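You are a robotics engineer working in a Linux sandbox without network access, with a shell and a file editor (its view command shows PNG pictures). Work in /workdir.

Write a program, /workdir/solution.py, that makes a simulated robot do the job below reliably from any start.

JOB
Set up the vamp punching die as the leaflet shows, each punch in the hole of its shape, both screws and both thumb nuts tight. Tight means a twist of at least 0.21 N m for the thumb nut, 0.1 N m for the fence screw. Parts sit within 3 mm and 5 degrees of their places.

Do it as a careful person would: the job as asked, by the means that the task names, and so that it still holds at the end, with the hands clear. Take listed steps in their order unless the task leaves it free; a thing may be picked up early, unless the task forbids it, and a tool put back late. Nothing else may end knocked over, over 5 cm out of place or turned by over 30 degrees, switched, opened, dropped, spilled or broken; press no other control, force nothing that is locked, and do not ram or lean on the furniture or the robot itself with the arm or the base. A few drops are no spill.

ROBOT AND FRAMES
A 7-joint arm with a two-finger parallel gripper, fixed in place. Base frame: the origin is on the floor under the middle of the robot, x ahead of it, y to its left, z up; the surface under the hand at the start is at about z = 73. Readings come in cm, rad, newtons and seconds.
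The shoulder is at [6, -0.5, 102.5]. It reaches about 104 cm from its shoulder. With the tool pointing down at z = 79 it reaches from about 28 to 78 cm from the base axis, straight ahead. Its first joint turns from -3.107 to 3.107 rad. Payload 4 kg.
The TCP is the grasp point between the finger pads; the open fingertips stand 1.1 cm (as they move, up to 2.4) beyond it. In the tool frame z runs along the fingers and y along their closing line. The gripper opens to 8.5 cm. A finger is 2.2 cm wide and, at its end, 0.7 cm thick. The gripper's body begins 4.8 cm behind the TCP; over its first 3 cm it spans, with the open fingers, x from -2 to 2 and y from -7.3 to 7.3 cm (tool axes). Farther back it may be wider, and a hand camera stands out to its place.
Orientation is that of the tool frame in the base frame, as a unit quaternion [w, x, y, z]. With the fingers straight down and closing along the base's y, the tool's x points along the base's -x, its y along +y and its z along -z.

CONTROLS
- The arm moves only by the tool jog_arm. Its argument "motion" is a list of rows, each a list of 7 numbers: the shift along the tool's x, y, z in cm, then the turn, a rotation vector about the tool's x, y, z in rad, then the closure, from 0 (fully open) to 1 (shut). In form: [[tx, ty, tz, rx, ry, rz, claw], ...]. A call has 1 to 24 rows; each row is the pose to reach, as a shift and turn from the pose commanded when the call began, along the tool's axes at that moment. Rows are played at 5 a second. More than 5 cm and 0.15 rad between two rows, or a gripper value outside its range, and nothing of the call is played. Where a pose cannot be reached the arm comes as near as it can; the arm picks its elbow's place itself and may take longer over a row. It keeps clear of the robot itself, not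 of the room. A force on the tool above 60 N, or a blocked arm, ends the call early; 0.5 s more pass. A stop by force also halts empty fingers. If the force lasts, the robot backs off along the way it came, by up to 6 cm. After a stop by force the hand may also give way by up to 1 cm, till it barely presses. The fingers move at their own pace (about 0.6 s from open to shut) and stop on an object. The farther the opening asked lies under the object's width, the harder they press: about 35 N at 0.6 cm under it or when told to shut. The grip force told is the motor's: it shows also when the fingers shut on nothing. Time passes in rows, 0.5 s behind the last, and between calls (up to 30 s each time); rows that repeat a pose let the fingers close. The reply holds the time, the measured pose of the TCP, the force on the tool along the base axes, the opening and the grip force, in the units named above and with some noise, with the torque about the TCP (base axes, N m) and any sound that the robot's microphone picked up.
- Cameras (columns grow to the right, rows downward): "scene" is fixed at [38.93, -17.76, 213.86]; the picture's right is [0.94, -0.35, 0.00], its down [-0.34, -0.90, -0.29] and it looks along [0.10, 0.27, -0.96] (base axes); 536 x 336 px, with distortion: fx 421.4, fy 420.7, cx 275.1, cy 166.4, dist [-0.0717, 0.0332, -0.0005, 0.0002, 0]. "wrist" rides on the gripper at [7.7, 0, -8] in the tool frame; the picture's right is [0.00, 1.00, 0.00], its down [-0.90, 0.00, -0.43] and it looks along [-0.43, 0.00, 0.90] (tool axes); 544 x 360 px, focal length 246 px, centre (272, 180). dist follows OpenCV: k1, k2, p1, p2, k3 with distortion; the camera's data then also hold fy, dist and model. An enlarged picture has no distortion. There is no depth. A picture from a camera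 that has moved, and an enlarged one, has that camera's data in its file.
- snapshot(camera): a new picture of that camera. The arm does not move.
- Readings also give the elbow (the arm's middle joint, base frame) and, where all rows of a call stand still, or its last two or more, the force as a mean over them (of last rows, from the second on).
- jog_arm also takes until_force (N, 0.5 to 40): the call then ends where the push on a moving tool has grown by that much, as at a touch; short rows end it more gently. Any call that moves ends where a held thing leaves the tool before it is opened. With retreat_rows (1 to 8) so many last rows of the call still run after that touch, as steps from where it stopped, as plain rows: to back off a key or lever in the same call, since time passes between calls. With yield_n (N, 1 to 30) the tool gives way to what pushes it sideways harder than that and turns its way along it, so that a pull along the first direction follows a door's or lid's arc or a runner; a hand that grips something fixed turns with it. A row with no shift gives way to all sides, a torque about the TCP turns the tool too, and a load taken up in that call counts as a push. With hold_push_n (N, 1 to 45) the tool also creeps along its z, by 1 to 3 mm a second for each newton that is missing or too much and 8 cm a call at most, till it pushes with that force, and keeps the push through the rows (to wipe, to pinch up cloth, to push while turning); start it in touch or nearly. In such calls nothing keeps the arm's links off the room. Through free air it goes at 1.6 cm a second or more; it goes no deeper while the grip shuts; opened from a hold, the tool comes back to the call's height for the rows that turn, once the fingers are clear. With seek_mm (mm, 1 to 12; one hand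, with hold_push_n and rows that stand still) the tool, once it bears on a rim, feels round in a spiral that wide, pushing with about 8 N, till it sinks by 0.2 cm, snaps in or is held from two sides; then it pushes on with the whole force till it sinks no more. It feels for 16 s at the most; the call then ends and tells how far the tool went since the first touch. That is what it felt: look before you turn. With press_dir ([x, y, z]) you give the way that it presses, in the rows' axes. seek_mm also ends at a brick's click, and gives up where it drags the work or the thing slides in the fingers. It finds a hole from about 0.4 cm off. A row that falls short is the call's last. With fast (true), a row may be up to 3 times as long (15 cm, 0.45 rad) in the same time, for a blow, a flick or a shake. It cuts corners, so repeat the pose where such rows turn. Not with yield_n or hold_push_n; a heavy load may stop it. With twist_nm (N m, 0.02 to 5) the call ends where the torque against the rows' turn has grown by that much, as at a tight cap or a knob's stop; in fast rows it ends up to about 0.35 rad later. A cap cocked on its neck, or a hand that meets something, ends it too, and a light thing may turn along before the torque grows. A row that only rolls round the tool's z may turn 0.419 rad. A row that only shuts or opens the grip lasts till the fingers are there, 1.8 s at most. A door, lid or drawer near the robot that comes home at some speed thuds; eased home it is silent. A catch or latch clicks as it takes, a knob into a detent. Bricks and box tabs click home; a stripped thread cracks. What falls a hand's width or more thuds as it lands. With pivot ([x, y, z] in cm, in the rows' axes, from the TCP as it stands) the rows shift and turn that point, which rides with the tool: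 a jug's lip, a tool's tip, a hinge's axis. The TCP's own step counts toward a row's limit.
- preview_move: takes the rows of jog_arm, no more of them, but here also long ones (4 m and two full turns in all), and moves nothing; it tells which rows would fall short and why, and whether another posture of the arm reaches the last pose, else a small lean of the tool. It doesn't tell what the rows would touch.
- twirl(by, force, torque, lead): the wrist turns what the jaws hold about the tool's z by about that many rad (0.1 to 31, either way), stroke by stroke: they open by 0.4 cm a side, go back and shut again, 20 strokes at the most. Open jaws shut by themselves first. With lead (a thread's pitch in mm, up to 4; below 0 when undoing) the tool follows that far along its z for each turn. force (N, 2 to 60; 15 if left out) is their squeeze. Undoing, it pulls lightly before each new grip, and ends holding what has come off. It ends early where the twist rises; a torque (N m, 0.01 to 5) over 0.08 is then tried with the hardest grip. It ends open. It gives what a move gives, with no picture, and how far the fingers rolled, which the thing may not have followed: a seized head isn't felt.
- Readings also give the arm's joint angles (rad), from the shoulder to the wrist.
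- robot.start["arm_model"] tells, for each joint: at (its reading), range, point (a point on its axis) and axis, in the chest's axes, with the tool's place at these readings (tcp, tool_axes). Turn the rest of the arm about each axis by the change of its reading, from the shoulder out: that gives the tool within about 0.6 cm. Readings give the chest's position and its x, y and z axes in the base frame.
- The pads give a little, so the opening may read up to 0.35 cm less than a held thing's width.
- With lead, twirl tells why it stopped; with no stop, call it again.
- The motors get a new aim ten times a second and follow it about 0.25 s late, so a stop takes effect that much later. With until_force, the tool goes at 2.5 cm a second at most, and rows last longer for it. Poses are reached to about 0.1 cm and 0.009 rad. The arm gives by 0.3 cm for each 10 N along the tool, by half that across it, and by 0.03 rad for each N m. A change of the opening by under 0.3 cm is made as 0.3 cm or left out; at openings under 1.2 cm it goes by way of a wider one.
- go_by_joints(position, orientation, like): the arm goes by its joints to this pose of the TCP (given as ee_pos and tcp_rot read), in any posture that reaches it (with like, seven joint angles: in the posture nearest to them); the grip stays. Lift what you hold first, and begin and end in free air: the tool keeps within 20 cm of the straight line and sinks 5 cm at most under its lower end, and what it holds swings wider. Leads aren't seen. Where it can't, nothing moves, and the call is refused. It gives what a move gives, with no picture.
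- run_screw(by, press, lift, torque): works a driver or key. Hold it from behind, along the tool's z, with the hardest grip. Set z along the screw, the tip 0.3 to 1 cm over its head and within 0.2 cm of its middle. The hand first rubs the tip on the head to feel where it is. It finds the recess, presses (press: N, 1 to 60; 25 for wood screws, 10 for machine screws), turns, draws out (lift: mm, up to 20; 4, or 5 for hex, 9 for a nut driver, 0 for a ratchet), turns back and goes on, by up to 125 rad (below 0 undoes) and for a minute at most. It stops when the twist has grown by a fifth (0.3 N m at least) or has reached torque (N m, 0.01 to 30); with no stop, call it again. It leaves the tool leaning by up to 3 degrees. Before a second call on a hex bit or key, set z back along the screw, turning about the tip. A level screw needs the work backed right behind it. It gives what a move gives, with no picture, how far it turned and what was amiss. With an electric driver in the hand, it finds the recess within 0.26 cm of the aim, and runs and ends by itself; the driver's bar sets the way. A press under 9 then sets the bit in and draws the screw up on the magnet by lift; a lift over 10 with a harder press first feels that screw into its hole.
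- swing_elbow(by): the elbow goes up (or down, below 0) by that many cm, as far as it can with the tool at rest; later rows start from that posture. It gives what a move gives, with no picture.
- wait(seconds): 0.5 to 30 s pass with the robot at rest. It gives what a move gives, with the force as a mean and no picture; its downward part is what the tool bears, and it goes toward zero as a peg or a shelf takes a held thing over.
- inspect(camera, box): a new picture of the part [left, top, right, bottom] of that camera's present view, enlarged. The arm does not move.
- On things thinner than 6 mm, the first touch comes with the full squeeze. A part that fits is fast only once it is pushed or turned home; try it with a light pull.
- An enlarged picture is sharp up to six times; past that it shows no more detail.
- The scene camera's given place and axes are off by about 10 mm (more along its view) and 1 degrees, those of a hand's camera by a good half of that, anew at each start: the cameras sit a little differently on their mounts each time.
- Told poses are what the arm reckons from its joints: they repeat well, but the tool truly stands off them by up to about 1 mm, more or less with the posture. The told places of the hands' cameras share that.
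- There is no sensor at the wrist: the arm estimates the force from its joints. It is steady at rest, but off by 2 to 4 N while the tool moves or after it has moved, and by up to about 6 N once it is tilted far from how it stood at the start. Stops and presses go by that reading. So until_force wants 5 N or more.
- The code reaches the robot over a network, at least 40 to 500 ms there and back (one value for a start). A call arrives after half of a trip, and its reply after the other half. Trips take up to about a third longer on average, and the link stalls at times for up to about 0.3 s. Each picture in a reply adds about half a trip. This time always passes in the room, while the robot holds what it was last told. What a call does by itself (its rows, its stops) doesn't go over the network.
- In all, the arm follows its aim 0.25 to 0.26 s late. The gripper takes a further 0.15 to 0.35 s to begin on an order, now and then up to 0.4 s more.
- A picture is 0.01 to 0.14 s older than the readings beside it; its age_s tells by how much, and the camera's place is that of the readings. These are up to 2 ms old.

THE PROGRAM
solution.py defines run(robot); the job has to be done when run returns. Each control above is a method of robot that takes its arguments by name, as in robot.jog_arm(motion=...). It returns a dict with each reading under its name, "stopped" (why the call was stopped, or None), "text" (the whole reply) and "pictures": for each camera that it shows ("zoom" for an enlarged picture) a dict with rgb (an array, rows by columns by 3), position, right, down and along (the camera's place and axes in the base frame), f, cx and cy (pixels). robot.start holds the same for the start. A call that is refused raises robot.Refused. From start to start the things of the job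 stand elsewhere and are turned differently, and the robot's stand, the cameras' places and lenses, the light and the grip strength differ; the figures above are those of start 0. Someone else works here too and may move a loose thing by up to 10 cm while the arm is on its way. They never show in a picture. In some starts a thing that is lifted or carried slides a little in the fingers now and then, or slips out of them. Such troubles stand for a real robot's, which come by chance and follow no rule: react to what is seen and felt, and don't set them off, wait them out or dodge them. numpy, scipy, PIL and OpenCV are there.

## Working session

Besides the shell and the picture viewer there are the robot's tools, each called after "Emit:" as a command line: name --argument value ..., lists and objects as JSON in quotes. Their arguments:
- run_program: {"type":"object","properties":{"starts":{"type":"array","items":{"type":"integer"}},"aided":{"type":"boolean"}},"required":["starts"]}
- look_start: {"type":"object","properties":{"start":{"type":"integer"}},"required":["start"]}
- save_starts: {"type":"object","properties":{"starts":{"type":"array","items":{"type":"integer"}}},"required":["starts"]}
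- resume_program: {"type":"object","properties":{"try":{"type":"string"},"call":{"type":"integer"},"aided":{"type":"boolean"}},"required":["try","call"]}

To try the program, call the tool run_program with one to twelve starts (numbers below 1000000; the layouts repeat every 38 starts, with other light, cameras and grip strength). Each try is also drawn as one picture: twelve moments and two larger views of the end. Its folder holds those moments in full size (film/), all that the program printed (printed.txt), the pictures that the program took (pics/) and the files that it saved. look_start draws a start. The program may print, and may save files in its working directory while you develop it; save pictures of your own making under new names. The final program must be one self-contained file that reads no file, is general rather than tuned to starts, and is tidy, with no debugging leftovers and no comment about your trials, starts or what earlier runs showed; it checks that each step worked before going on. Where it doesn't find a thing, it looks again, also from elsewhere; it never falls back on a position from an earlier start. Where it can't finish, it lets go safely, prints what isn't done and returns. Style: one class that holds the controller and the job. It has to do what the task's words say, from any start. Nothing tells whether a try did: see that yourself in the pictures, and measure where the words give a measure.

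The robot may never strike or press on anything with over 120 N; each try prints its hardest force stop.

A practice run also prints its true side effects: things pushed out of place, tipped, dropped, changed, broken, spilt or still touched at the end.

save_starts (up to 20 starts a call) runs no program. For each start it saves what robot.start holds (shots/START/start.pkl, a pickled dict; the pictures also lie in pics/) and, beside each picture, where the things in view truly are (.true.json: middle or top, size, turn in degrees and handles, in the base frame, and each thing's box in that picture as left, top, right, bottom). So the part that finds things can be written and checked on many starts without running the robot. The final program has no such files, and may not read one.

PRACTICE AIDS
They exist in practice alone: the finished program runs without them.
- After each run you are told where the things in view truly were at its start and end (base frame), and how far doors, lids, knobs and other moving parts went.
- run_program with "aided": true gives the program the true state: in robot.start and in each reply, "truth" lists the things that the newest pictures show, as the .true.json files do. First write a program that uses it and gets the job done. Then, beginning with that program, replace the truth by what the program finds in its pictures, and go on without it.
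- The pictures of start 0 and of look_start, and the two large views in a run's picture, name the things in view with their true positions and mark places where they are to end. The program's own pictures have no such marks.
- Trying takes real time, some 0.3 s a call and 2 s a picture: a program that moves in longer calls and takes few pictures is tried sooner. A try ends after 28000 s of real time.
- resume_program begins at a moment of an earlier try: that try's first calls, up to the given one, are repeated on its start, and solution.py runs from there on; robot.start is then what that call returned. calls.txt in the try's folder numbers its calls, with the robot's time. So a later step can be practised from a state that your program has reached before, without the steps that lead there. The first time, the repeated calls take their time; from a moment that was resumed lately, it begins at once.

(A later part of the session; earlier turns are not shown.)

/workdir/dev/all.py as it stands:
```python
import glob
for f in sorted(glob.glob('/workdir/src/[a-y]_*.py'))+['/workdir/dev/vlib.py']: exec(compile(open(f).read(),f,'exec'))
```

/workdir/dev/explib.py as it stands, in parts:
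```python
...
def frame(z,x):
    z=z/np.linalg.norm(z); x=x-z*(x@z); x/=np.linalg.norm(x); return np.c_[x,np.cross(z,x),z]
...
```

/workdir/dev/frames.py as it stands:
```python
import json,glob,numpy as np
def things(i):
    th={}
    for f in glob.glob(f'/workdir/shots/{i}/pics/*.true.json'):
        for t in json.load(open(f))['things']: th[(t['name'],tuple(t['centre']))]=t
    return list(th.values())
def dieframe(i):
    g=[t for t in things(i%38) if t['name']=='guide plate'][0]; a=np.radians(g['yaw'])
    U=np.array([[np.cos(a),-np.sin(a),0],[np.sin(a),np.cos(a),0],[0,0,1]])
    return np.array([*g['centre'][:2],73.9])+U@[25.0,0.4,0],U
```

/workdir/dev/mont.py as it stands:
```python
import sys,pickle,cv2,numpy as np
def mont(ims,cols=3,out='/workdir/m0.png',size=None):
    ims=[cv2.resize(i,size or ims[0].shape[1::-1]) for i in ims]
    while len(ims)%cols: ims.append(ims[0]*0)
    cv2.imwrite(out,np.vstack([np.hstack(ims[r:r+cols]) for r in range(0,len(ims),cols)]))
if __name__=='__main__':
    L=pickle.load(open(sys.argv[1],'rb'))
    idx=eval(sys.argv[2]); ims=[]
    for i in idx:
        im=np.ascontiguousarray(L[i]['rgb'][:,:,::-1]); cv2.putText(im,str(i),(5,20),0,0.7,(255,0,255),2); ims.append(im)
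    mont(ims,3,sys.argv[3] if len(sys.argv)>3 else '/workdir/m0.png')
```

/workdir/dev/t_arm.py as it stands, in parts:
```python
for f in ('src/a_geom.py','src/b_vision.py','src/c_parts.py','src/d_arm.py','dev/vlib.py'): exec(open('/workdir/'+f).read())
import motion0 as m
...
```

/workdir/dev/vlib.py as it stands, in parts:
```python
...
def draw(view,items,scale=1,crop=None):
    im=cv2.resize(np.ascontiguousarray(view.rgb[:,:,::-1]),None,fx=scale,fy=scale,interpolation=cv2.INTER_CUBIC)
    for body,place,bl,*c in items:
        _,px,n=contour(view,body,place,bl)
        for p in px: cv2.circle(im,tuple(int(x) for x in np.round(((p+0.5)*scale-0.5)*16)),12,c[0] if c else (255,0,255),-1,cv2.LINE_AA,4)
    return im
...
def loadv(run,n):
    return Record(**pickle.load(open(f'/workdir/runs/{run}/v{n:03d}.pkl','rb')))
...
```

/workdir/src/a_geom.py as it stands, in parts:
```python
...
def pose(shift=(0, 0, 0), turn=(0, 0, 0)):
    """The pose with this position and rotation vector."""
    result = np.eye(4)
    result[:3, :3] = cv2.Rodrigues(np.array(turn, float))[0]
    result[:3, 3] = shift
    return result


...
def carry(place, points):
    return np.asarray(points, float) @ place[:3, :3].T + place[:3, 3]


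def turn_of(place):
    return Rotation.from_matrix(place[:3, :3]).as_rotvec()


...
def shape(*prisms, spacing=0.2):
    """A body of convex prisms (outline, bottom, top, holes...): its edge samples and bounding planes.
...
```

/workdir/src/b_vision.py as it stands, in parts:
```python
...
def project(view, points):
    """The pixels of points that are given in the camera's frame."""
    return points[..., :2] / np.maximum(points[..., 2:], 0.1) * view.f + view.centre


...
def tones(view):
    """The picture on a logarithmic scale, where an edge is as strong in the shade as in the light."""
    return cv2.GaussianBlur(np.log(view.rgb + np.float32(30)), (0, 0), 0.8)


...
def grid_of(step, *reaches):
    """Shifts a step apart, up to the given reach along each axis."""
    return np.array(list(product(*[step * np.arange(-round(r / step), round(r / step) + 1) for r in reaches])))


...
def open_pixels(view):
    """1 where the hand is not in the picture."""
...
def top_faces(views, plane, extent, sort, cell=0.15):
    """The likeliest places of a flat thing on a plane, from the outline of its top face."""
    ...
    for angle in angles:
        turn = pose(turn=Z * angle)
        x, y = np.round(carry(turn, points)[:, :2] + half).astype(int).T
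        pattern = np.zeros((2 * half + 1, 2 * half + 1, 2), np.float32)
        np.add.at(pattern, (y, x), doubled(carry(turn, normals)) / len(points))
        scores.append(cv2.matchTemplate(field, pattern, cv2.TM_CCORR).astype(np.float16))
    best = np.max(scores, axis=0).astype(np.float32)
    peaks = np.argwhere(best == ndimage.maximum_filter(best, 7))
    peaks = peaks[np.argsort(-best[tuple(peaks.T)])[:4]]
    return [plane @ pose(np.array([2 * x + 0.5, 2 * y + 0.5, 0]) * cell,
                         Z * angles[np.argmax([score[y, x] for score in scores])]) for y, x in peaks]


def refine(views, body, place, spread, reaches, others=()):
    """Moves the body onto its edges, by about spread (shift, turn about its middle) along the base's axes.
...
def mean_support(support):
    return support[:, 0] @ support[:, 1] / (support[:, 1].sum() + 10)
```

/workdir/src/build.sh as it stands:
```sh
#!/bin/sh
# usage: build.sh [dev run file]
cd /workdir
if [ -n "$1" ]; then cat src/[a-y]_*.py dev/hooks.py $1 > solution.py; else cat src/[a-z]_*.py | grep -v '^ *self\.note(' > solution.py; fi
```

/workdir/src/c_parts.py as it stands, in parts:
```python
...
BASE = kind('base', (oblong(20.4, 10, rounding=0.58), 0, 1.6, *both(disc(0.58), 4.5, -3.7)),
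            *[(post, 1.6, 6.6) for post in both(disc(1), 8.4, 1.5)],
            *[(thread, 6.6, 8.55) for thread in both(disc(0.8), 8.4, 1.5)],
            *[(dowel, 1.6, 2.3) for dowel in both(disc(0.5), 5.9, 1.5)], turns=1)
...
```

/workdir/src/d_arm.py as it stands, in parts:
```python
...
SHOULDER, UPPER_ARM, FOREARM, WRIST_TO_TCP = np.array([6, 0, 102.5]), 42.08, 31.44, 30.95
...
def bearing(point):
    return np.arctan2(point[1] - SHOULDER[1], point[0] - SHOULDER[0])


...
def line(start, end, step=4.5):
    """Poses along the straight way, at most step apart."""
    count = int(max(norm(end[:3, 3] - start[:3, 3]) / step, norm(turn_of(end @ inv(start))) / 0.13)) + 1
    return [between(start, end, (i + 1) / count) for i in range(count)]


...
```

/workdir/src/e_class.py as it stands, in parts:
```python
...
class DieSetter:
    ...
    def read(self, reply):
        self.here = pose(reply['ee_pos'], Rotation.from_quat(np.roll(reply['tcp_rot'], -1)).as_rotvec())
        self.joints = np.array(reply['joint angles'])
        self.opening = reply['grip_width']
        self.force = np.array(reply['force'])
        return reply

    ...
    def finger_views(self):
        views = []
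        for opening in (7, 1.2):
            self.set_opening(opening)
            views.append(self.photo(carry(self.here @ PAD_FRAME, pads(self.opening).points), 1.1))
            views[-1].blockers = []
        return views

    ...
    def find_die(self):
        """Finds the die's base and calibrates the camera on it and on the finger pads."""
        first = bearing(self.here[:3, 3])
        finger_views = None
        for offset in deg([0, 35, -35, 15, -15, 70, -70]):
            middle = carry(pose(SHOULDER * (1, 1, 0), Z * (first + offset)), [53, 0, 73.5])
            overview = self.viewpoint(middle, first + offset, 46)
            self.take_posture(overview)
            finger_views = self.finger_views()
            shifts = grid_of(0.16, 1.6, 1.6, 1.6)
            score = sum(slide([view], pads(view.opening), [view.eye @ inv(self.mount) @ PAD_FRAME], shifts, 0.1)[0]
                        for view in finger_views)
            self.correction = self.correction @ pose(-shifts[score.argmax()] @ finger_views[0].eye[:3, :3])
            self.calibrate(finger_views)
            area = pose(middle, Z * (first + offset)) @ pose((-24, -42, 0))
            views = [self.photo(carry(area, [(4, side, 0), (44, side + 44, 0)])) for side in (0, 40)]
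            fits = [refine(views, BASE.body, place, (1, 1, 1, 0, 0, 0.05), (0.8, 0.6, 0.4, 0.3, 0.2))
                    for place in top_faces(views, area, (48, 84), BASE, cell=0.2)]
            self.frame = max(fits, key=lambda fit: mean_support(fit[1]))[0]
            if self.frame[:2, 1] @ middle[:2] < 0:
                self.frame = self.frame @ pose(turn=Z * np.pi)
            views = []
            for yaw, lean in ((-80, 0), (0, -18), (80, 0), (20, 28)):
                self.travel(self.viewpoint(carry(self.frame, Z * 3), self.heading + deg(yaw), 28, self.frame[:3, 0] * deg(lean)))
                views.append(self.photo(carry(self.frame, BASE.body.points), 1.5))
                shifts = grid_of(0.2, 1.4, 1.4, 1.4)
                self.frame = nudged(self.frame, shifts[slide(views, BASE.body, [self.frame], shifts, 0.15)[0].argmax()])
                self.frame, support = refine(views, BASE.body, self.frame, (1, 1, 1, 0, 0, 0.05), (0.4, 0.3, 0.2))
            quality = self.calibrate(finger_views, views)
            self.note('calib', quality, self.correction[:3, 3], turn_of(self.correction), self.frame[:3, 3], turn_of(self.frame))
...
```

Emit:
run_program --starts '[0,2,4,9,10,11,13,14,16,19]'

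```text
start 0: the program ran to its end; ended at 77 s after 53 calls; force stops 0; side effects: none; picture: runs/019_start0/film.png
truly, at the start (base frame, cm): nylon pad middle [42.2, 53.8, 74.4], turned 147.0 degrees; brass fence middle [56.4, 12.9, 74.4], turned 123.0 degrees; guide plate middle [38.2, 46.0, 74.4], turned -45.0 degrees; strike plate middle [31.8, 39.6, 75.1], turned -45.0 degrees; round punch middle [83.1, 16.5, 75.7], turned -89.0 degrees; round punch middle [79.1, 24.0, 75.7], turned -36.0 degrees; diamond punch middle [87.0, 1.0, 75.7], turned 150.0 degrees; diamond punch middle [51.2, 7.1, 75.7], turned -129.0 degrees; slot punch middle [41.5, 22.4, 74.5], turned -148.0 degrees; slot punch middle [87.6, 6.3, 74.5], turned -98.0 degrees; large punch middle [63.2, -0.6, 75.7], turned 4.0 degrees; rubber spring middle [70.3, 29.4, 75.1], turned 19.0 degrees; bronze bush middle [47.4, 2.4, 73.9], turned 140.0 degrees; rubber spring middle [68.3, 11.7, 75.1], turned 59.0 degrees; bronze bush middle [68.7, 0.7, 74.6], turned -70.0 degrees; thumb nut middle [67.8, 34.5, 74.7], turned 22.0 degrees
truly, at the end (base frame, cm): nylon pad middle [42.2, 53.8, 74.4], turned 147.0 degrees; brass fence middle [56.4, 12.9, 74.4], turned 123.0 degrees; guide plate middle [38.2, 46.0, 74.4], turned -45.0 degrees; strike plate middle [31.8, 39.6, 75.1], turned -45.0 degrees; diamond punch middle [87.0, 1.0, 75.7], turned 150.0 degrees; diamond punch middle [51.2, 7.1, 75.7], turned -129.0 degrees; slot punch middle [41.5, 22.4, 74.5], turned -148.0 degrees; slot punch middle [87.6, 6.3, 74.5], turned -98.0 degrees; large punch middle [63.2, -0.6, 75.7], turned 4.0 degrees; rubber spring middle [70.3, 29.4, 75.1], turned 19.0 degrees; bronze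 bush middle [47.4, 2.4, 73.9], turned 140.0 degrees; rubber spring middle [68.3, 11.7, 75.1], turned 59.0 degrees; bronze bush middle [68.7, 0.7, 74.6], turned -70.0 degrees; thumb nut middle [67.8, 34.5, 74.7], turned 22.0 degrees; fence screw middle [42.0, 26.9, 74.3], turned -89.0 degrees; thumb nut middle [65.1, 4.8, 74.7], turned 30.0 degrees

start 2: the program ran to its end; ended at 191 s after 120 calls; force stops 0; side effects: none; picture: runs/019_start2/film.png
truly, at the start (base frame, cm): nylon pad middle [39.6, 50.2, 74.4], turned -45.0 degrees; brass fence middle [45.2, 9.7, 74.4], turned -146.0 degrees; guide plate middle [31.1, 46.0, 74.4], turned -45.0 degrees; strike plate middle [24.7, 39.6, 75.1], turned -45.0 degrees; round punch middle [37.0, 8.0, 74.4], turned -109.0 degrees; round punch middle [63.2, 25.6, 75.7], turned -72.0 degrees; diamond punch middle [66.1, 0.9, 75.7], turned 129.0 degrees; diamond punch middle [77.6, 17.6, 75.7], turned -98.0 degrees; slot punch middle [66.6, 29.8, 75.7], turned -103.0 degrees; slot punch middle [78.3, 5.9, 74.5], turned -43.0 degrees; large punch middle [56.4, -1.4, 75.7], turned -52.0 degrees; rubber spring middle [55.3, 16.3, 75.1], turned 92.0 degrees; bronze bush middle [65.7, 5.9, 74.6], turned 128.0 degrees; rubber spring middle [59.8, 29.9, 75.1], turned -99.0 degrees; bronze bush middle [71.7, -6.8, 74.6], turned -139.0 degrees; thumb nut middle [71.0, 24.3, 74.7], turned 151.0 degrees
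truly, at the end (base frame, cm): nylon pad middle [39.6, 50.2, 74.4], turned -45.0 degrees; brass fence middle [45.2, 9.7, 74.4], turned -146.0 degrees; guide plate middle [31.1, 46.0, 74.4], turned -45.0 degrees; strike plate middle [24.7, 39.6, 75.1], turned -45.0 degrees; round punch middle [37.0, 8.0, 74.4], turned -109.0 degrees; round punch middle [63.2, 25.6, 75.7], turned -72.0 degrees; diamond punch middle [66.1, 0.9, 75.7], turned 129.0 degrees; diamond punch middle [77.6, 17.6, 75.7], turned -98.0 degrees; slot punch middle [66.6, 29.8, 75.7], turned -103.0 degrees; slot punch middle [78.3, 5.9, 74.5], turned -43.0 degrees; large punch middle [56.4, -1.4, 75.7], turned -52.0 degrees; rubber spring middle [55.3, 16.3, 75.1], turned 92.0 degrees; bronze bush middle [65.7, 5.9, 74.6], turned 128.0 degrees; rubber spring middle [59.8, 29.9, 75.1], turned -99.0 degrees; bronze bush middle [71.7, -6.8, 74.6], turned -139.0 degrees; thumb nut middle [71.0, 24.3, 74.7], turned 151.0 degrees

start 4: the program ran to its end; ended at 104 s after 70 calls; force stops 0; side effects: none; picture: runs/019_start4/film.png
truly, at the start (base frame, cm): nylon pad middle [46.7, 43.1, 74.4], turned -45.0 degrees; brass fence middle [48.1, 14.6, 74.4], turned -78.0 degrees; guide plate middle [38.2, 38.9, 74.4], turned -45.0 degrees; strike plate middle [31.8, 32.5, 75.1], turned -45.0 degrees; round punch middle [49.5, 3.1, 75.7], turned -141.0 degrees; round punch middle [78.4, 17.3, 75.7], turned -22.0 degrees; diamond punch middle [69.6, -15.8, 75.7], turned -2.0 degrees; diamond punch middle [55.2, -8.9, 75.7], turned 45.0 degrees; slot punch middle [60.0, 29.3, 74.5], turned 32.0 degrees; slot punch middle [86.4, -1.2, 74.5], turned -162.0 degrees; large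 punch middle [39.3, 7.1, 75.7], turned 135.0 degrees; rubber spring middle [56.3, 3.7, 75.1], turned 41.0 degrees; bronze bush middle [52.8, -0.4, 74.6], turned 148.0 degrees; rubber spring middle [53.1, 7.0, 75.1], turned 29.0 degrees; bronze bush middle [75.7, -13.9, 74.6], turned -4.0 degrees; thumb nut middle [71.5, 18.0, 74.7], turned 135.0 degrees
truly, at the end (base frame, cm): nylon pad middle [46.7, 43.1, 74.4], turned -45.0 degrees; brass fence middle [48.1, 14.6, 74.4], turned -78.0 degrees; guide plate middle [38.2, 38.9, 74.4], turned -45.0 degrees; strike plate middle [31.8, 32.5, 75.1], turned -45.0 degrees; round punch middle [49.5, 3.1, 75.7], turned -141.0 degrees; diamond punch middle [69.6, -15.8, 75.7], turned -2.0 degrees; diamond punch middle [55.2, -8.9, 75.7], turned 45.0 degrees; slot punch middle [60.0, 29.3, 74.5], turned 32.0 degrees; slot punch middle [86.4, -1.2, 74.5], turned -162.0 degrees; large punch middle [39.3, 7.1, 75.7], turned 135.0 degrees; rubber spring middle [56.3, 3.7, 75.1], turned 41.0 degrees; bronze bush middle [52.8, -0.4, 74.6], turned 148.0 degrees; rubber spring middle [53.1, 7.0, 75.1], turned 29.0 degrees; bronze bush middle [75.7, -13.9, 74.6], turned -4.0 degrees; thumb nut middle [71.5, 18.0, 74.7], turned 135.0 degrees; fence screw middle [45.6, 29.5, 74.3], turned 85.0 degrees

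start 9: the program ran to its end; ended at 84 s after 56 calls; force stops 0; side effects: none; picture: runs/019_start9/film.png
truly, at the start (base frame, cm): nylon pad middle [36.1, 53.7, 74.4], turned -45.0 degrees; brass fence middle [50.3, 41.6, 74.4], turned 126.0 degrees; guide plate middle [27.6, 49.5, 74.4], turned -45.0 degrees; strike plate middle [21.2, 43.1, 75.1], turned -45.0 degrees; round punch middle [61.6, 15.8, 75.7], turned -103.0 degrees; round punch middle [42.0, 46.2, 75.7], turned 37.0 degrees; diamond punch middle [78.7, 7.5, 75.7], turned 44.0 degrees; diamond punch middle [79.8, 20.8, 74.8], turned 1.0 degrees; slot punch middle [56.9, 33.4, 74.5], turned 45.0 degrees; slot punch middle [68.5, 6.8, 74.5], turned 10.0 degrees; large punch middle [40.6, 7.3, 75.7], turned 147.0 degrees; rubber spring middle [54.4, 21.0, 75.1], turned -132.0 degrees; bronze bush middle [32.2, 10.5, 73.9], turned 140.0 degrees; rubber spring middle [61.7, 31.5, 75.1], turned -159.0 degrees; bronze bush middle [69.2, -3.1, 74.6], turned -61.0 degrees; thumb nut middle [46.9, 9.4, 74.7], turned -12.0 degrees
truly, at the end (base frame, cm): nylon pad middle [36.1, 53.7, 74.4], turned -45.0 degrees; brass fence middle [50.3, 41.6, 74.4], turned 126.0 degrees; guide plate middle [27.6, 49.5, 74.4], turned -45.0 degrees; strike plate middle [21.2, 43.1, 75.1], turned -45.0 degrees; round punch middle [61.6, 15.8, 75.7], turned -103.0 degrees; round punch middle [42.0, 46.2, 75.7], turned 37.0 degrees; diamond punch middle [78.7, 7.5, 75.7], turned 44.0 degrees; diamond punch middle [79.8, 20.8, 74.8], turned 1.0 degrees; slot punch middle [56.9, 33.4, 74.5], turned 45.0 degrees; slot punch middle [68.5, 6.8, 74.5], turned 10.0 degrees; large punch middle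 [40.6, 7.3, 75.7], turned 147.0 degrees; rubber spring middle [54.4, 21.0, 75.1], turned -132.0 degrees; bronze bush middle [32.2, 10.5, 73.9], turned 140.0 degrees; rubber spring middle [61.7, 31.5, 75.1], turned -159.0 degrees; bronze bush middle [69.2, -3.1, 74.6], turned -61.0 degrees; thumb nut middle [46.9, 9.4, 74.7], turned -12.0 degrees

start 10: the program ran to its end; ended at 99 s after 53 calls; force stops 0; side effects: none; picture: runs/019_start10/film.png
truly, at the start (base frame, cm): nylon pad middle [39.6, 64.3, 74.4], turned -45.0 degrees; brass fence middle [51.1, 59.2, 74.4], turned -46.0 degrees; guide plate middle [31.1, 60.1, 74.4], turned -45.0 degrees; strike plate middle [24.8, 53.7, 75.1], turned -45.0 degrees; round punch middle [60.1, 14.7, 75.7], turned -99.0 degrees; round punch middle [46.3, 28.8, 75.7], turned 149.0 degrees; diamond punch middle [68.3, 17.9, 75.7], turned 125.0 degrees; diamond punch middle [83.3, 25.7, 75.7], turned 160.0 degrees; slot punch middle [49.2, 55.1, 74.5], turned 3.0 degrees; slot punch middle [75.9, 16.2, 74.5], turned 79.0 degrees; large punch middle [79.1, 30.2, 75.7], turned 128.0 degrees; rubber spring middle [51.4, 29.5, 75.1], turned -117.0 degrees; bronze bush middle [59.4, 20.5, 74.6], turned -175.0 degrees; rubber spring middle [32.3, 35.9, 75.1], turned -20.0 degrees; bronze bush middle [66.5, 12.1, 74.6], turned -134.0 degrees; thumb nut middle [63.2, 43.0, 74.7], turned 146.0 degrees
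truly, at the end (base frame, cm): nylon pad middle [39.6, 64.3, 74.4], turned -45.0 degrees; brass fence middle [51.1, 59.2, 74.4], turned -46.0 degrees; guide plate middle [31.1, 60.1, 74.4], turned -45.0 degrees; strike plate middle [24.8, 53.7, 75.1], turned -45.0 degrees; round punch middle [60.1, 14.7, 75.7], turned -99.0 degrees; round punch middle [46.3, 28.8, 75.7], turned 149.0 degrees; diamond punch middle [68.3, 17.9, 75.7], turned 125.0 degrees; diamond punch middle [83.3, 25.7, 75.7], turned 160.0 degrees; slot punch middle [49.2, 55.1, 74.5], turned 3.0 degrees; slot punch middle [75.9, 16.2, 74.5], turned 79.0 degrees; large punch middle [79.1, 30.2, 75.7], turned 128.0 degrees; rubber spring middle [51.4, 29.5, 75.1], turned -117.0 degrees; bronze bush middle [59.4, 20.5, 74.6], turned -175.0 degrees; rubber spring middle [32.3, 35.9, 75.1], turned -20.0 degrees; bronze bush middle [66.5, 12.1, 74.6], turned -134.0 degrees; thumb nut middle [63.2, 43.0, 74.7], turned 146.0 degrees

start 11: the program ran to its end; ended at 74 s after 52 calls; force stops 0; side effects: none; picture: runs/019_start11/film.png
truly, at the start (base frame, cm): nylon pad middle [43.1, 60.8, 74.4], turned -45.0 degrees; brass fence middle [45.6, 32.2, 74.4], turned -45.0 degrees; guide plate middle [34.6, 56.6, 74.4], turned -45.0 degrees; strike plate middle [28.3, 50.2, 75.1], turned -45.0 degrees; round punch middle [65.3, 17.3, 75.7], turned 72.0 degrees; round punch middle [64.9, 40.9, 75.7], turned -116.0 degrees; diamond punch middle [81.2, 6.5, 75.7], turned 7.0 degrees; diamond punch middle [58.8, 13.7, 75.7], turned 118.0 degrees; slot punch middle [57.9, 54.1, 75.3], turned 124.0 degrees; slot punch middle [72.1, 4.2, 74.5], turned 73.0 degrees; large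 punch middle [61.9, 15.3, 75.7], turned 39.0 degrees; rubber spring middle [63.1, 23.3, 75.1], turned -112.0 degrees; bronze bush middle [50.8, 9.9, 74.6], turned -125.0 degrees; rubber spring middle [37.9, 34.5, 75.1], turned 128.0 degrees; bronze bush middle [74.4, 14.4, 74.6], turned -126.0 degrees; thumb nut middle [53.6, 21.5, 74.7], turned 110.0 degrees
truly, at the end (base frame, cm): nylon pad middle [43.1, 60.8, 74.4], turned -45.0 degrees; brass fence middle [45.6, 32.2, 74.4], turned -45.0 degrees; guide plate middle [34.6, 56.6, 74.4], turned -45.0 degrees; strike plate middle [28.3, 50.2, 75.1], turned -45.0 degrees; round punch middle [65.3, 17.3, 75.7], turned 72.0 degrees; round punch middle [64.9, 40.9, 75.7], turned -116.0 degrees; diamond punch middle [81.2, 6.5, 75.7], turned 7.0 degrees; diamond punch middle [58.8, 13.7, 75.7], turned 118.0 degrees; slot punch middle [57.9, 54.1, 75.3], turned 124.0 degrees; slot punch middle [72.1, 4.2, 74.5], turned 73.0 degrees; large punch middle [61.9, 15.3, 75.7], turned 39.0 degrees; rubber spring middle [63.1, 23.3, 75.1], turned -112.0 degrees; bronze bush middle [50.8, 9.9, 74.6], turned -125.0 degrees; rubber spring middle [37.9, 34.5, 75.1], turned 128.0 degrees; bronze bush middle [74.4, 14.4, 74.6], turned -126.0 degrees; thumb nut middle [53.6, 21.5, 74.7], turned 110.0 degrees

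start 13: the program ran to its end; ended at 75 s after 53 calls; force stops 0; side effects: none; picture: runs/019_start13/film.png
truly, at the start (base frame, cm): nylon pad middle [58.5, 12.5, 74.4], turned -90.0 degrees; brass fence middle [56.7, -23.1, 74.4], turned 177.0 degrees; guide plate middle [49.5, 15.5, 74.4], turned -90.0 degrees; strike plate middle [38.7, 15.1, 75.1], turned 96.0 degrees; round punch middle [63.2, -27.3, 75.7], turned 28.0 degrees; diamond punch middle [31.9, -32.6, 75.7], turned -83.0 degrees; slot punch middle [35.6, -20.5, 74.5], turned 15.0 degrees; slot punch middle [56.2, -47.8, 74.5], turned 166.0 degrees; large punch middle [26.6, -22.0, 75.7], turned 2.0 degrees; rubber spring middle [57.9, -5.7, 75.1], turned 96.0 degrees; bronze bush middle [61.8, -44.5, 74.6], turned 134.0 degrees; rubber spring middle [37.8, -7.0, 75.1], turned -113.0 degrees; bronze bush middle [31.8, -40.6, 74.6], turned -150.0 degrees; thumb nut middle [39.1, -30.3, 74.7], turned -96.0 degrees; fence screw middle [34.3, -23.5, 74.3], turned 112.0 degrees; thumb nut middle [31.7, -3.2, 74.7], turned 84.0 degrees
truly, at the end (base frame, cm): nylon pad middle [58.5, 12.5, 74.4], turned -90.0 degrees; brass fence middle [56.7, -23.1, 74.4], turned 177.0 degrees; guide plate middle [49.5, 15.5, 74.4], turned -90.0 degrees; strike plate middle [38.7, 15.1, 75.1], turned 96.0 degrees; round punch middle [27.2, -32.0, 75.7], turned 152.0 degrees; diamond punch middle [37.8, -47.5, 75.7], turned -66.0 degrees; diamond punch middle [31.9, -32.6, 75.7], turned -83.0 degrees; slot punch middle [35.6, -20.5, 74.5], turned 15.0 degrees; slot punch middle [56.2, -47.8, 74.5], turned 166.0 degrees; large punch middle [26.6, -22.0, 75.7], turned 2.0 degrees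; rubber spring middle [57.9, -5.7, 75.1], turned 96.0 degrees; bronze bush middle [61.8, -44.5, 74.6], turned 134.0 degrees; rubber spring middle [37.8, -7.0, 75.1], turned -113.0 degrees; bronze bush middle [31.8, -40.6, 74.6], turned -150.0 degrees; thumb nut middle [39.1, -30.3, 74.7], turned -96.0 degrees; fence screw middle [34.3, -23.5, 74.3], turned 112.0 degrees

start 14: the program ran to its end; ended at 157 s after 85 calls; force stops 0; side effects: none; picture: runs/019_start14/film.png
truly, at the start (base frame, cm): nylon pad middle [44.7, 51.2, 74.4], turned 141.0 degrees; brass fence middle [50.8, 16.9, 74.4], turned -26.0 degrees; guide plate middle [38.2, 46.0, 74.4], turned -45.0 degrees; strike plate middle [31.8, 39.6, 75.1], turned -45.0 degrees; round punch middle [63.5, -5.2, 75.7], turned 42.0 degrees; round punch middle [58.1, 40.7, 75.7], turned -122.0 degrees; diamond punch middle [86.3, 6.2, 75.7], turned -149.0 degrees; diamond punch middle [89.2, 13.4, 75.7], turned 98.0 degrees; slot punch middle [42.9, 21.2, 74.5], turned -96.0 degrees; slot punch middle [75.0, 1.6, 74.5], turned -64.0 degrees; large punch middle [48.7, 5.7, 75.7], turned 74.0 degrees; rubber spring middle [55.1, 45.2, 75.1], turned -148.0 degrees; bronze bush middle [72.4, 8.8, 74.6], turned -62.0 degrees; rubber spring middle [71.2, 29.2, 75.1], turned -166.0 degrees; bronze bush middle [69.4, -0.2, 74.6], turned -64.0 degrees; thumb nut middle [59.8, 4.3, 74.7], turned -27.0 degrees
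truly, at the end (base frame, cm): nylon pad middle [44.7, 51.2, 74.4], turned 141.0 degrees; brass fence middle [50.8, 16.9, 74.4], turned -26.0 degrees; guide plate middle [38.2, 46.0, 74.4], turned -45.0 degrees; strike plate middle [31.8, 39.6, 75.1], turned -45.0 degrees; round punch middle [63.5, -5.2, 75.7], turned 42.0 degrees; round punch middle [58.1, 40.7, 75.7], turned -122.0 degrees; diamond punch middle [86.3, 6.2, 75.7], turned -149.0 degrees; diamond punch middle [89.2, 13.4, 75.7], turned 98.0 degrees; slot punch middle [42.9, 21.2, 74.5], turned -96.0 degrees; slot punch middle [75.0, 1.6, 74.5], turned -64.0 degrees; large punch middle [48.7, 5.7, 75.7], turned 74.0 degrees; rubber spring middle [55.1, 45.2, 75.1], turned -148.0 degrees; bronze bush middle [72.4, 8.8, 74.6], turned -62.0 degrees; rubber spring middle [71.2, 29.2, 75.1], turned -166.0 degrees; bronze bush middle [69.4, -0.2, 74.6], turned -64.0 degrees; thumb nut middle [59.8, 4.3, 74.7], turned -27.0 degrees

start 16: the program ran to its end; ended at 73 s after 53 calls; force stops 0; side effects: none; picture: runs/019_start16/film.png
truly, at the start (base frame, cm): nylon pad middle [58.5, 2.5, 74.4], turned -90.0 degrees; brass fence middle [37.4, -14.5, 74.4], turned 156.0 degrees; guide plate middle [49.5, 5.5, 74.4], turned -90.0 degrees; strike plate middle [40.5, 5.5, 75.1], turned -90.0 degrees; round punch middle [66.3, -52.4, 74.8], turned 122.0 degrees; round punch middle [62.6, -29.6, 75.7], turned 157.0 degrees; diamond punch middle [32.0, -54.6, 75.7], turned -12.0 degrees; diamond punch middle [61.0, -44.1, 75.7], turned 111.0 degrees; slot punch middle [59.3, -28.9, 74.5], turned -10.0 degrees; slot punch middle [39.4, -58.7, 74.5], turned -139.0 degrees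; large punch middle [30.9, -51.2, 75.7], turned 56.0 degrees; rubber spring middle [57.5, -34.1, 75.1], turned 159.0 degrees; bronze bush middle [42.6, -44.6, 74.6], turned -146.0 degrees; rubber spring middle [34.8, -32.2, 75.1], turned -86.0 degrees; bronze bush middle [60.5, -56.4, 74.6], turned -92.0 degrees; thumb nut middle [39.4, -32.8, 74.7], turned -25.0 degrees
truly, at the end (base frame, cm): nylon pad middle [58.5, 2.5, 74.4], turned -90.0 degrees; brass fence middle [37.4, -14.5, 74.4], turned 156.0 degrees; guide plate middle [49.5, 5.5, 74.4], turned -90.0 degrees; strike plate middle [40.5, 5.5, 75.1], turned -90.0 degrees; round punch middle [66.3, -52.4, 74.8], turned 122.0 degrees; round punch middle [62.6, -29.6, 75.7], turned 157.0 degrees; diamond punch middle [32.0, -54.6, 75.7], turned -12.0 degrees; diamond punch middle [61.0, -44.1, 75.7], turned 111.0 degrees; slot punch middle [59.3, -28.9, 74.5], turned -10.0 degrees; slot punch middle [39.4, -58.7, 74.5], turned -139.0 degrees; large punch middle [30.9, -51.2, 75.7], turned 56.0 degrees; rubber spring middle [57.5, -34.1, 75.1], turned 159.0 degrees; bronze bush middle [42.6, -44.6, 74.6], turned -146.0 degrees; rubber spring middle [34.8, -32.2, 75.1], turned -86.0 degrees; bronze bush middle [60.5, -56.4, 74.6], turned -92.0 degrees; thumb nut middle [39.4, -32.8, 74.7], turned -25.0 degrees

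start 19: the program ran to its end; ended at 107 s after 70 calls; force stops 0; side effects: none; picture: runs/019_start19/film.png
truly, at the start (base frame, cm): nylon pad middle [58.5, 7.5, 74.4], turned -90.0 degrees; brass fence middle [40.3, -26.4, 74.4], turned -67.0 degrees; guide plate middle [49.5, 10.5, 74.4], turned -90.0 degrees; strike plate middle [40.5, 10.5, 75.1], turned -90.0 degrees; round punch middle [31.1, -38.8, 75.7], turned -23.0 degrees; round punch middle [59.3, -25.0, 75.7], turned -80.0 degrees; diamond punch middle [46.3, -57.7, 75.7], turned 129.0 degrees; diamond punch middle [61.7, -39.5, 75.7], turned 162.0 degrees; slot punch middle [63.0, -27.2, 74.5], turned -11.0 degrees; slot punch middle [47.5, -49.8, 74.5], turned -103.0 degrees; large punch middle [43.7, -37.1, 75.7], turned 102.0 degrees; rubber spring middle [59.6, -10.5, 75.1], turned 179.0 degrees; bronze bush middle [25.5, -21.2, 74.1], turned 111.0 degrees; rubber spring middle [36.9, -13.0, 75.1], turned 41.0 degrees; bronze bush middle [56.1, -49.6, 74.6], turned 67.0 degrees; thumb nut middle [58.8, -18.7, 74.7], turned -159.0 degrees
truly, at the end (base frame, cm): nylon pad middle [58.5, 7.5, 74.4], turned -90.0 degrees; brass fence middle [40.3, -26.4, 74.4], turned -67.0 degrees; guide plate middle [49.5, 10.5, 74.4], turned -90.0 degrees; strike plate middle [40.5, 10.5, 75.1], turned -90.0 degrees; round punch middle [31.1, -38.8, 75.7], turned -23.0 degrees; round punch middle [59.3, -25.0, 75.7], turned -80.0 degrees; diamond punch middle [46.3, -57.7, 75.7], turned 129.0 degrees; diamond punch middle [61.7, -39.5, 75.7], turned 162.0 degrees; slot punch middle [63.0, -27.2, 74.5], turned -11.0 degrees; slot punch middle [47.5, -49.8, 74.5], turned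 -103.0 degrees; large punch middle [43.7, -37.1, 75.7], turned 102.0 degrees; rubber spring middle [59.6, -10.5, 75.1], turned 179.0 degrees; bronze bush middle [25.5, -21.2, 74.1], turned 111.0 degrees; rubber spring middle [36.9, -13.0, 75.1], turned 41.0 degrees; bronze bush middle [56.1, -49.6, 74.6], turned 67.0 degrees; thumb nut middle [58.8, -18.7, 74.7], turned -159.0 degrees
```

```bash
cd /workdir
for s in 0 2 4 9 10 11 13 14 16 19; do echo "== $s"; grep calib runs/019_start$s/log.txt | cut -c1-150; tail -1 runs/019_start$s/log.txt | cut -c1-30; done; sort -n /tmp/mem.txt | tail -1
```

```text
== 0
[17 t31 r40 c5] calib 0.4786027935717994 [ 0.092 -0.228 -0.785] [-0.004  0.006  0.008] [56.172 28.694 73.91 ] [ 0.     0.    -0.784]
[53 t77 r96 c5] [-0.466  0.607
== 2
[16 t28 r35 c5] calib 0.11491640068577524 [ 0.092 -0.543 -1.639] [ 0.005 -0.004 -0.004] [29.741 44.538 72.103] [ 0.    -0.    -0.788]
[35 t60 r76 c9] calib 0.026106989641058446 [ 0.069 -0.519 -1.691] [ 0.008 -0.003 -0.006] [-24.212  46.569  74.361] [0.    0.    0.797]
[51 t88 r109 c13] calib 0.16769274078864824 [ 0.094 -0.585 -1.654] [ 0.002 -0.005 -0.005] [56.992 35.646 72.749] [-0.    -0.    -0.786]
[67 t117 r143 c17] calib 0.1534061921800596 [ 0.076 -0.532 -1.656] [ 0.006 -0.004 -0.007] [29.654 44.631 72.113] [-0.    -0.    -0.785]
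[83 t143 r173 c21] calib 0.46107553211285457 [ 0.089 -0.506 -1.677] [ 0.009 -0.005 -0.005] [49.135 28.616 73.811] [ 0.     0.    -0.786]
[120 t191 r226 c22] [-0.799  0
== 4
[17 t31 r39 c5] calib 0.20226723443573122 [ 0.03  -0.143  0.198] [0.002 0.006 0.006] [36.746 37.389 72.017] [ 0.    -0.    -0.787]
[33 t58 r74 c10] calib 0.48720184332282 [ 0.017 -0.145  0.113] [0.003 0.007 0.005] [56.14  21.539 73.836] [-0.     0.    -0.784]
[70 t104 r124 c10] [-0.487  0.
== 9
[16 t30 r39 c5] calib 0.4497447110783609 [-0.008 -0.191 -0.336] [ 0.003 -0.006  0.005] [45.57  32.195 73.79 ] [ 0.     0.    -0.786]
[56 t84 r102 c5] [-0.654  0.37
== 10
[16 t36 r44 c5] calib 0.48552931548830375 [ 0.17  -0.037  1.288] [-0.007 -0.004  0.004] [49.213 42.805 73.879] [ 0.     0.    -0.787]
[53 t98 r111 c5] [-0.412  0.38
== 11
[16 t29 r38 c5] calib 0.4678316550620983 [0.317 0.855 1.113] [ 0.001  0.004 -0.001] [52.65  39.357 73.88 ] [ 0.     0.    -0.783]
[52 t74 r91 c5] [-0.504  0.499
== 13
[16 t29 r38 c6] calib 0.4831578304622766 [-0.319  0.07   0.322] [ 0.01   0.004 -0.004] [49.998 -9.465 73.943] [-0.     0.    -1.571]
[53 t75 r93 c6] [-1.114  0.417
== 14
[16 t34 r45 c5] calib 0.17248272317189212 [ 0.075  0.121 -0.2  ] [ 0.004 -0.012  0.016] [36.821 44.454 72.636] [-0.     0.    -0.787]
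[32 t67 r82 c9] calib 0.1398280165295958 [ 0.057  0.116 -0.295] [ 0.006 -0.01   0.018] [36.945 44.503 72.758] [-0.    0.   -0.79]
[49 t100 r118 c13] calib 0.4474765622846251 [ 0.018  0.194 -0.444] [ 0.001 -0.007  0.015] [56.141 28.512 74.05 ] [ 0.     0.    -0.785]
[85 t156 r176 c14] [-0.295  0.
== 16
[17 t30 r40 c5] calib 0.47219423483209433 [ 0.306 -0.168 -0.26 ] [ 0.007 -0.002  0.002] [ 50.005 -19.426  73.873] [ 0.     0.    -1.572]
[53 t73 r90 c5] [-1.381  0.627
== 19
[16 t30 r36 c5] calib 0.17364125071965247 [0.609 0.692 0.939] [ 0.005 -0.004 -0.006] [ 60.449 -15.025  73.061] [ 0.    -0.    -1.572]
[32 t59 r71 c9] calib 0.48594336160948737 [0.606 0.701 0.924] [ 0.007 -0.004 -0.006] [ 49.954 -14.494  73.83 ] [-0.    -0.    -1.571]
[70 t107 r120 c10] [-1.33   0.
1447
```

```bash
cd /workdir && cat > dev/t_find.py <<'EOF'
exec(open('/workdir/dev/all.py').read())
ims=[]
for st in (2,4,14,19,0,9,10,11,13,16):
    run=f'019_start{st}'; S=pickle.load(open(f'runs/{run}/survey.pkl','rb')); V=[loadv(run,n) for n in (2,3)]
    first=bearing(V[0].tool[:3,3]); middle=carry(pose(SHOULDER*(1,1,0),Z*first),[53,0,73.5]); area=pose(middle,Z*first)@pose((-24,-42,0))
    P=top_faces(V,area,(48,84),BASE,cell=0.2)
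    fits=[refine(V,BASE.body,p,(1,1,1,0,0,.05),(.8,.6,.4,.3,.2)) for p in P]
    print(st,[(round(norm(f[0][:2,3]-S['frame'][:2,3]),1),int(np.degrees(norm(turn_of(f[0]@inv(S['frame']))))),round(mean_support(f[1]),2)) for f in fits], 'true',round(mean_support(refine(V,BASE.body,S['frame'],(1,1,1,0,0,.05),(.4,.3,.2))[1]),2))
    if len(ims)<6: ims+=[draw(v,[(BASE.body,inv(v.eye)@S['frame'],v.blockers)]) for v in V]
mont(ims,3)
EOF
python3 dev/t_find.py | sed 's/np.float64//g'
```

```text
2 [((24.9), 179, (0.3)), ((20.9), 179, (0.21)), ((11.5), 179, (0.21)), ((0.2), 179, (0.28))] true 0.45
4 [((0.1), 179, (0.22)), ((11.4), 179, (0.22)), ((25.5), 179, (0.27)), ((10.4), 0, (0.22))] true 0.5
14 [((0.4), 179, (0.25)), ((25.5), 179, (0.3)), ((20.9), 179, (0.27)), ((28.3), 178, (0.25))] true 0.52
19 [((11.8), 179, (0.31)), ((10.7), 179, (0.35)), ((0.1), 179, (0.26)), ((11.4), 179, (0.25))] true 0.54
0 [((0.1), 0, (0.47)), ((26.0), 179, (0.33)), ((21.6), 179, (0.26)), ((5.3), 178, (0.14))] true 0.47
9 [((0.2), 0, (0.5)), ((10.7), 179, (0.2)), ((12.0), 0, (0.2)), ((11.0), 0, (0.18))] true 0.5
10 [((0.2), 0, (0.53)), ((52.0), 0, (0.16)), ((5.2), 0, (0.21)), ((51.9), 90, (0.13))] true 0.53
11 [((0.0), 0, (0.42)), ((28.0), 178, (0.2)), ((25.6), 0, (0.28)), ((20.8), 179, (0.3))] true 0.46
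13 [((0.2), 0, (0.59)), ((10.9), 179, (0.27)), ((11.7), 178, (0.24)), ((11.4), 0, (0.19))] true 0.59
16 [((0.1), 0, (0.49)), ((10.5), 179, (0.21)), ((11.6), 0, (0.21)), ((24.0), 177, (0.27))] true 0.49
```

View /workdir/m0.png

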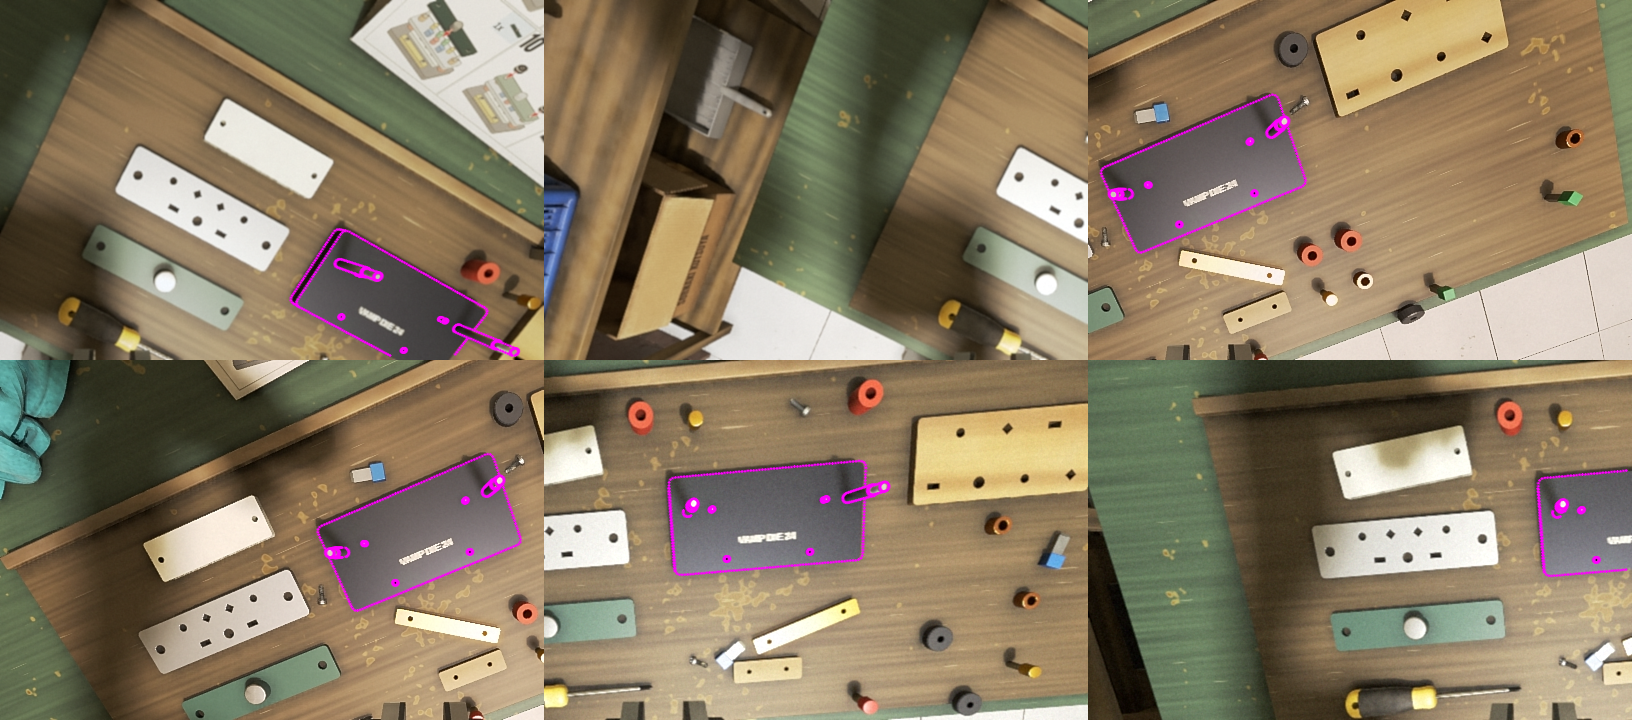

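```bash
cd /workdir && python3 - <<'EOF'
s=open('src/b_vision.py').read()
s=s.replace("""    peaks = peaks[np.argsort(-best[tuple(peaks.T)])[:4]]
    return [plane @ pose(np.array([2 * x + 0.5, 2 * y + 0.5, 0]) * cell,
                         Z * angles[np.argmax([score[y, x] for score in scores])]) for y, x in peaks]
""","""    peaks = peaks[np.argsort(-best[tuple(peaks.T)])[:6]]
    return [plane @ pose(np.array([2 * x + 0.5, 2 * y + 0.5, 0]) * cell,
                         Z * (angles[np.argmax([score[y, x] for score in scores])] + half_turn))
            for y, x in peaks for half_turn in ((0, np.pi) if sort.turns == 1 else (0,))]
""")
open('src/b_vision.py','w').write(s)
s=open('src/e_class.py').read()
s=s.replace("""            if self.frame[:2, 1] @ middle[:2] < 0:
                self.frame = self.frame @ pose(turn=Z * np.pi)
""","").replace("grid_of(0.16, 1.6, 1.6, 1.6)","grid_of(0.16, 1.6, 1.6, 2.6) @ finger_views[0].eye[:3, :3].T")
open('src/e_class.py','w').write(s)
EOF
cat >> dev/vlib.py <<'EOF'
STARTS=(0,2,4,9,10,11,13,14,16,19)
def loads(st,r='019'):
    run=f'{r}_start{st}'; S=pickle.load(open(f'/workdir/runs/{run}/survey.pkl','rb')); return S,[loadv(run,n) for n in S['views']]
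EOF
cat > dev/t_col.py <<'EOF'
exec(open('/workdir/dev/all.py').read())
img=np.full((800,1500,3),255,np.uint8)
col={'round punch':(0,200,255),'diamond punch':(0,170,0),'slot punch':(255,80,0),'large punch':(120,0,255),'rubber spring':(0,0,255),'bronze bush':(0,90,150),'thumb nut':(0,0,0),'fence screw':(150,150,150)}
def P(a,b,k): return int(k*750+330+a*300),int(520-b*300)
for k in (0,1):
  for t in np.arange(-1,1.6,.5): cv2.line(img,P(t,-.9,k),P(t,1.7,k),(220,)*3); cv2.line(img,P(-1,t,k),P(1.3,t,k),(220,)*3)
  cv2.drawMarker(img,P(0,0,k),(255,0,255))
for st in STARTS:
    S,V=loads(st)
    for v in V:
        L=tones(v); C=np.dstack([L[...,0]-L[...,1],L[...,1]-L[...,2]]); w=np.median(C[::4,::4].reshape(-1,2),0)
        cv2.circle(img,P(*w,0),2,(255,0,255),-1)
        for t in things(st):
            if t['name'] not in col: continue
            c=np.array(t['centre'])
            if 'punch' in t['name']:
                if c[2]<75.6: continue
                c=c+Z*1.2
            px=project(v,carry(inv(v.eye),c))
            if (px<20).any() or px[0]>524 or px[1]>340: continue
            x,y=px.astype(int); r=int({'t':1.2,'r':.6,'b':.8}.get(t['name'][0],.55)*v.f/37)
            if open_pixels(v)[y,x]<1: continue
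            m=cv2.circle(np.zeros(L.shape[:2],np.uint8),(x,y),r,1,-1)>0; a=C[m].mean(0)
            m=cv2.circle(np.zeros(L.shape[:2],np.uint8),(x,y),45,1,12)>0; b=np.median(C[m],0)
            cv2.circle(img,P(*a,0),3,col[t['name']],-1); cv2.circle(img,P(*(a-b),1),3,col[t['name']],-1)
cv2.imwrite('m0.png',img)
EOF
python3 dev/t_col.py
```

```text
(no output)
```

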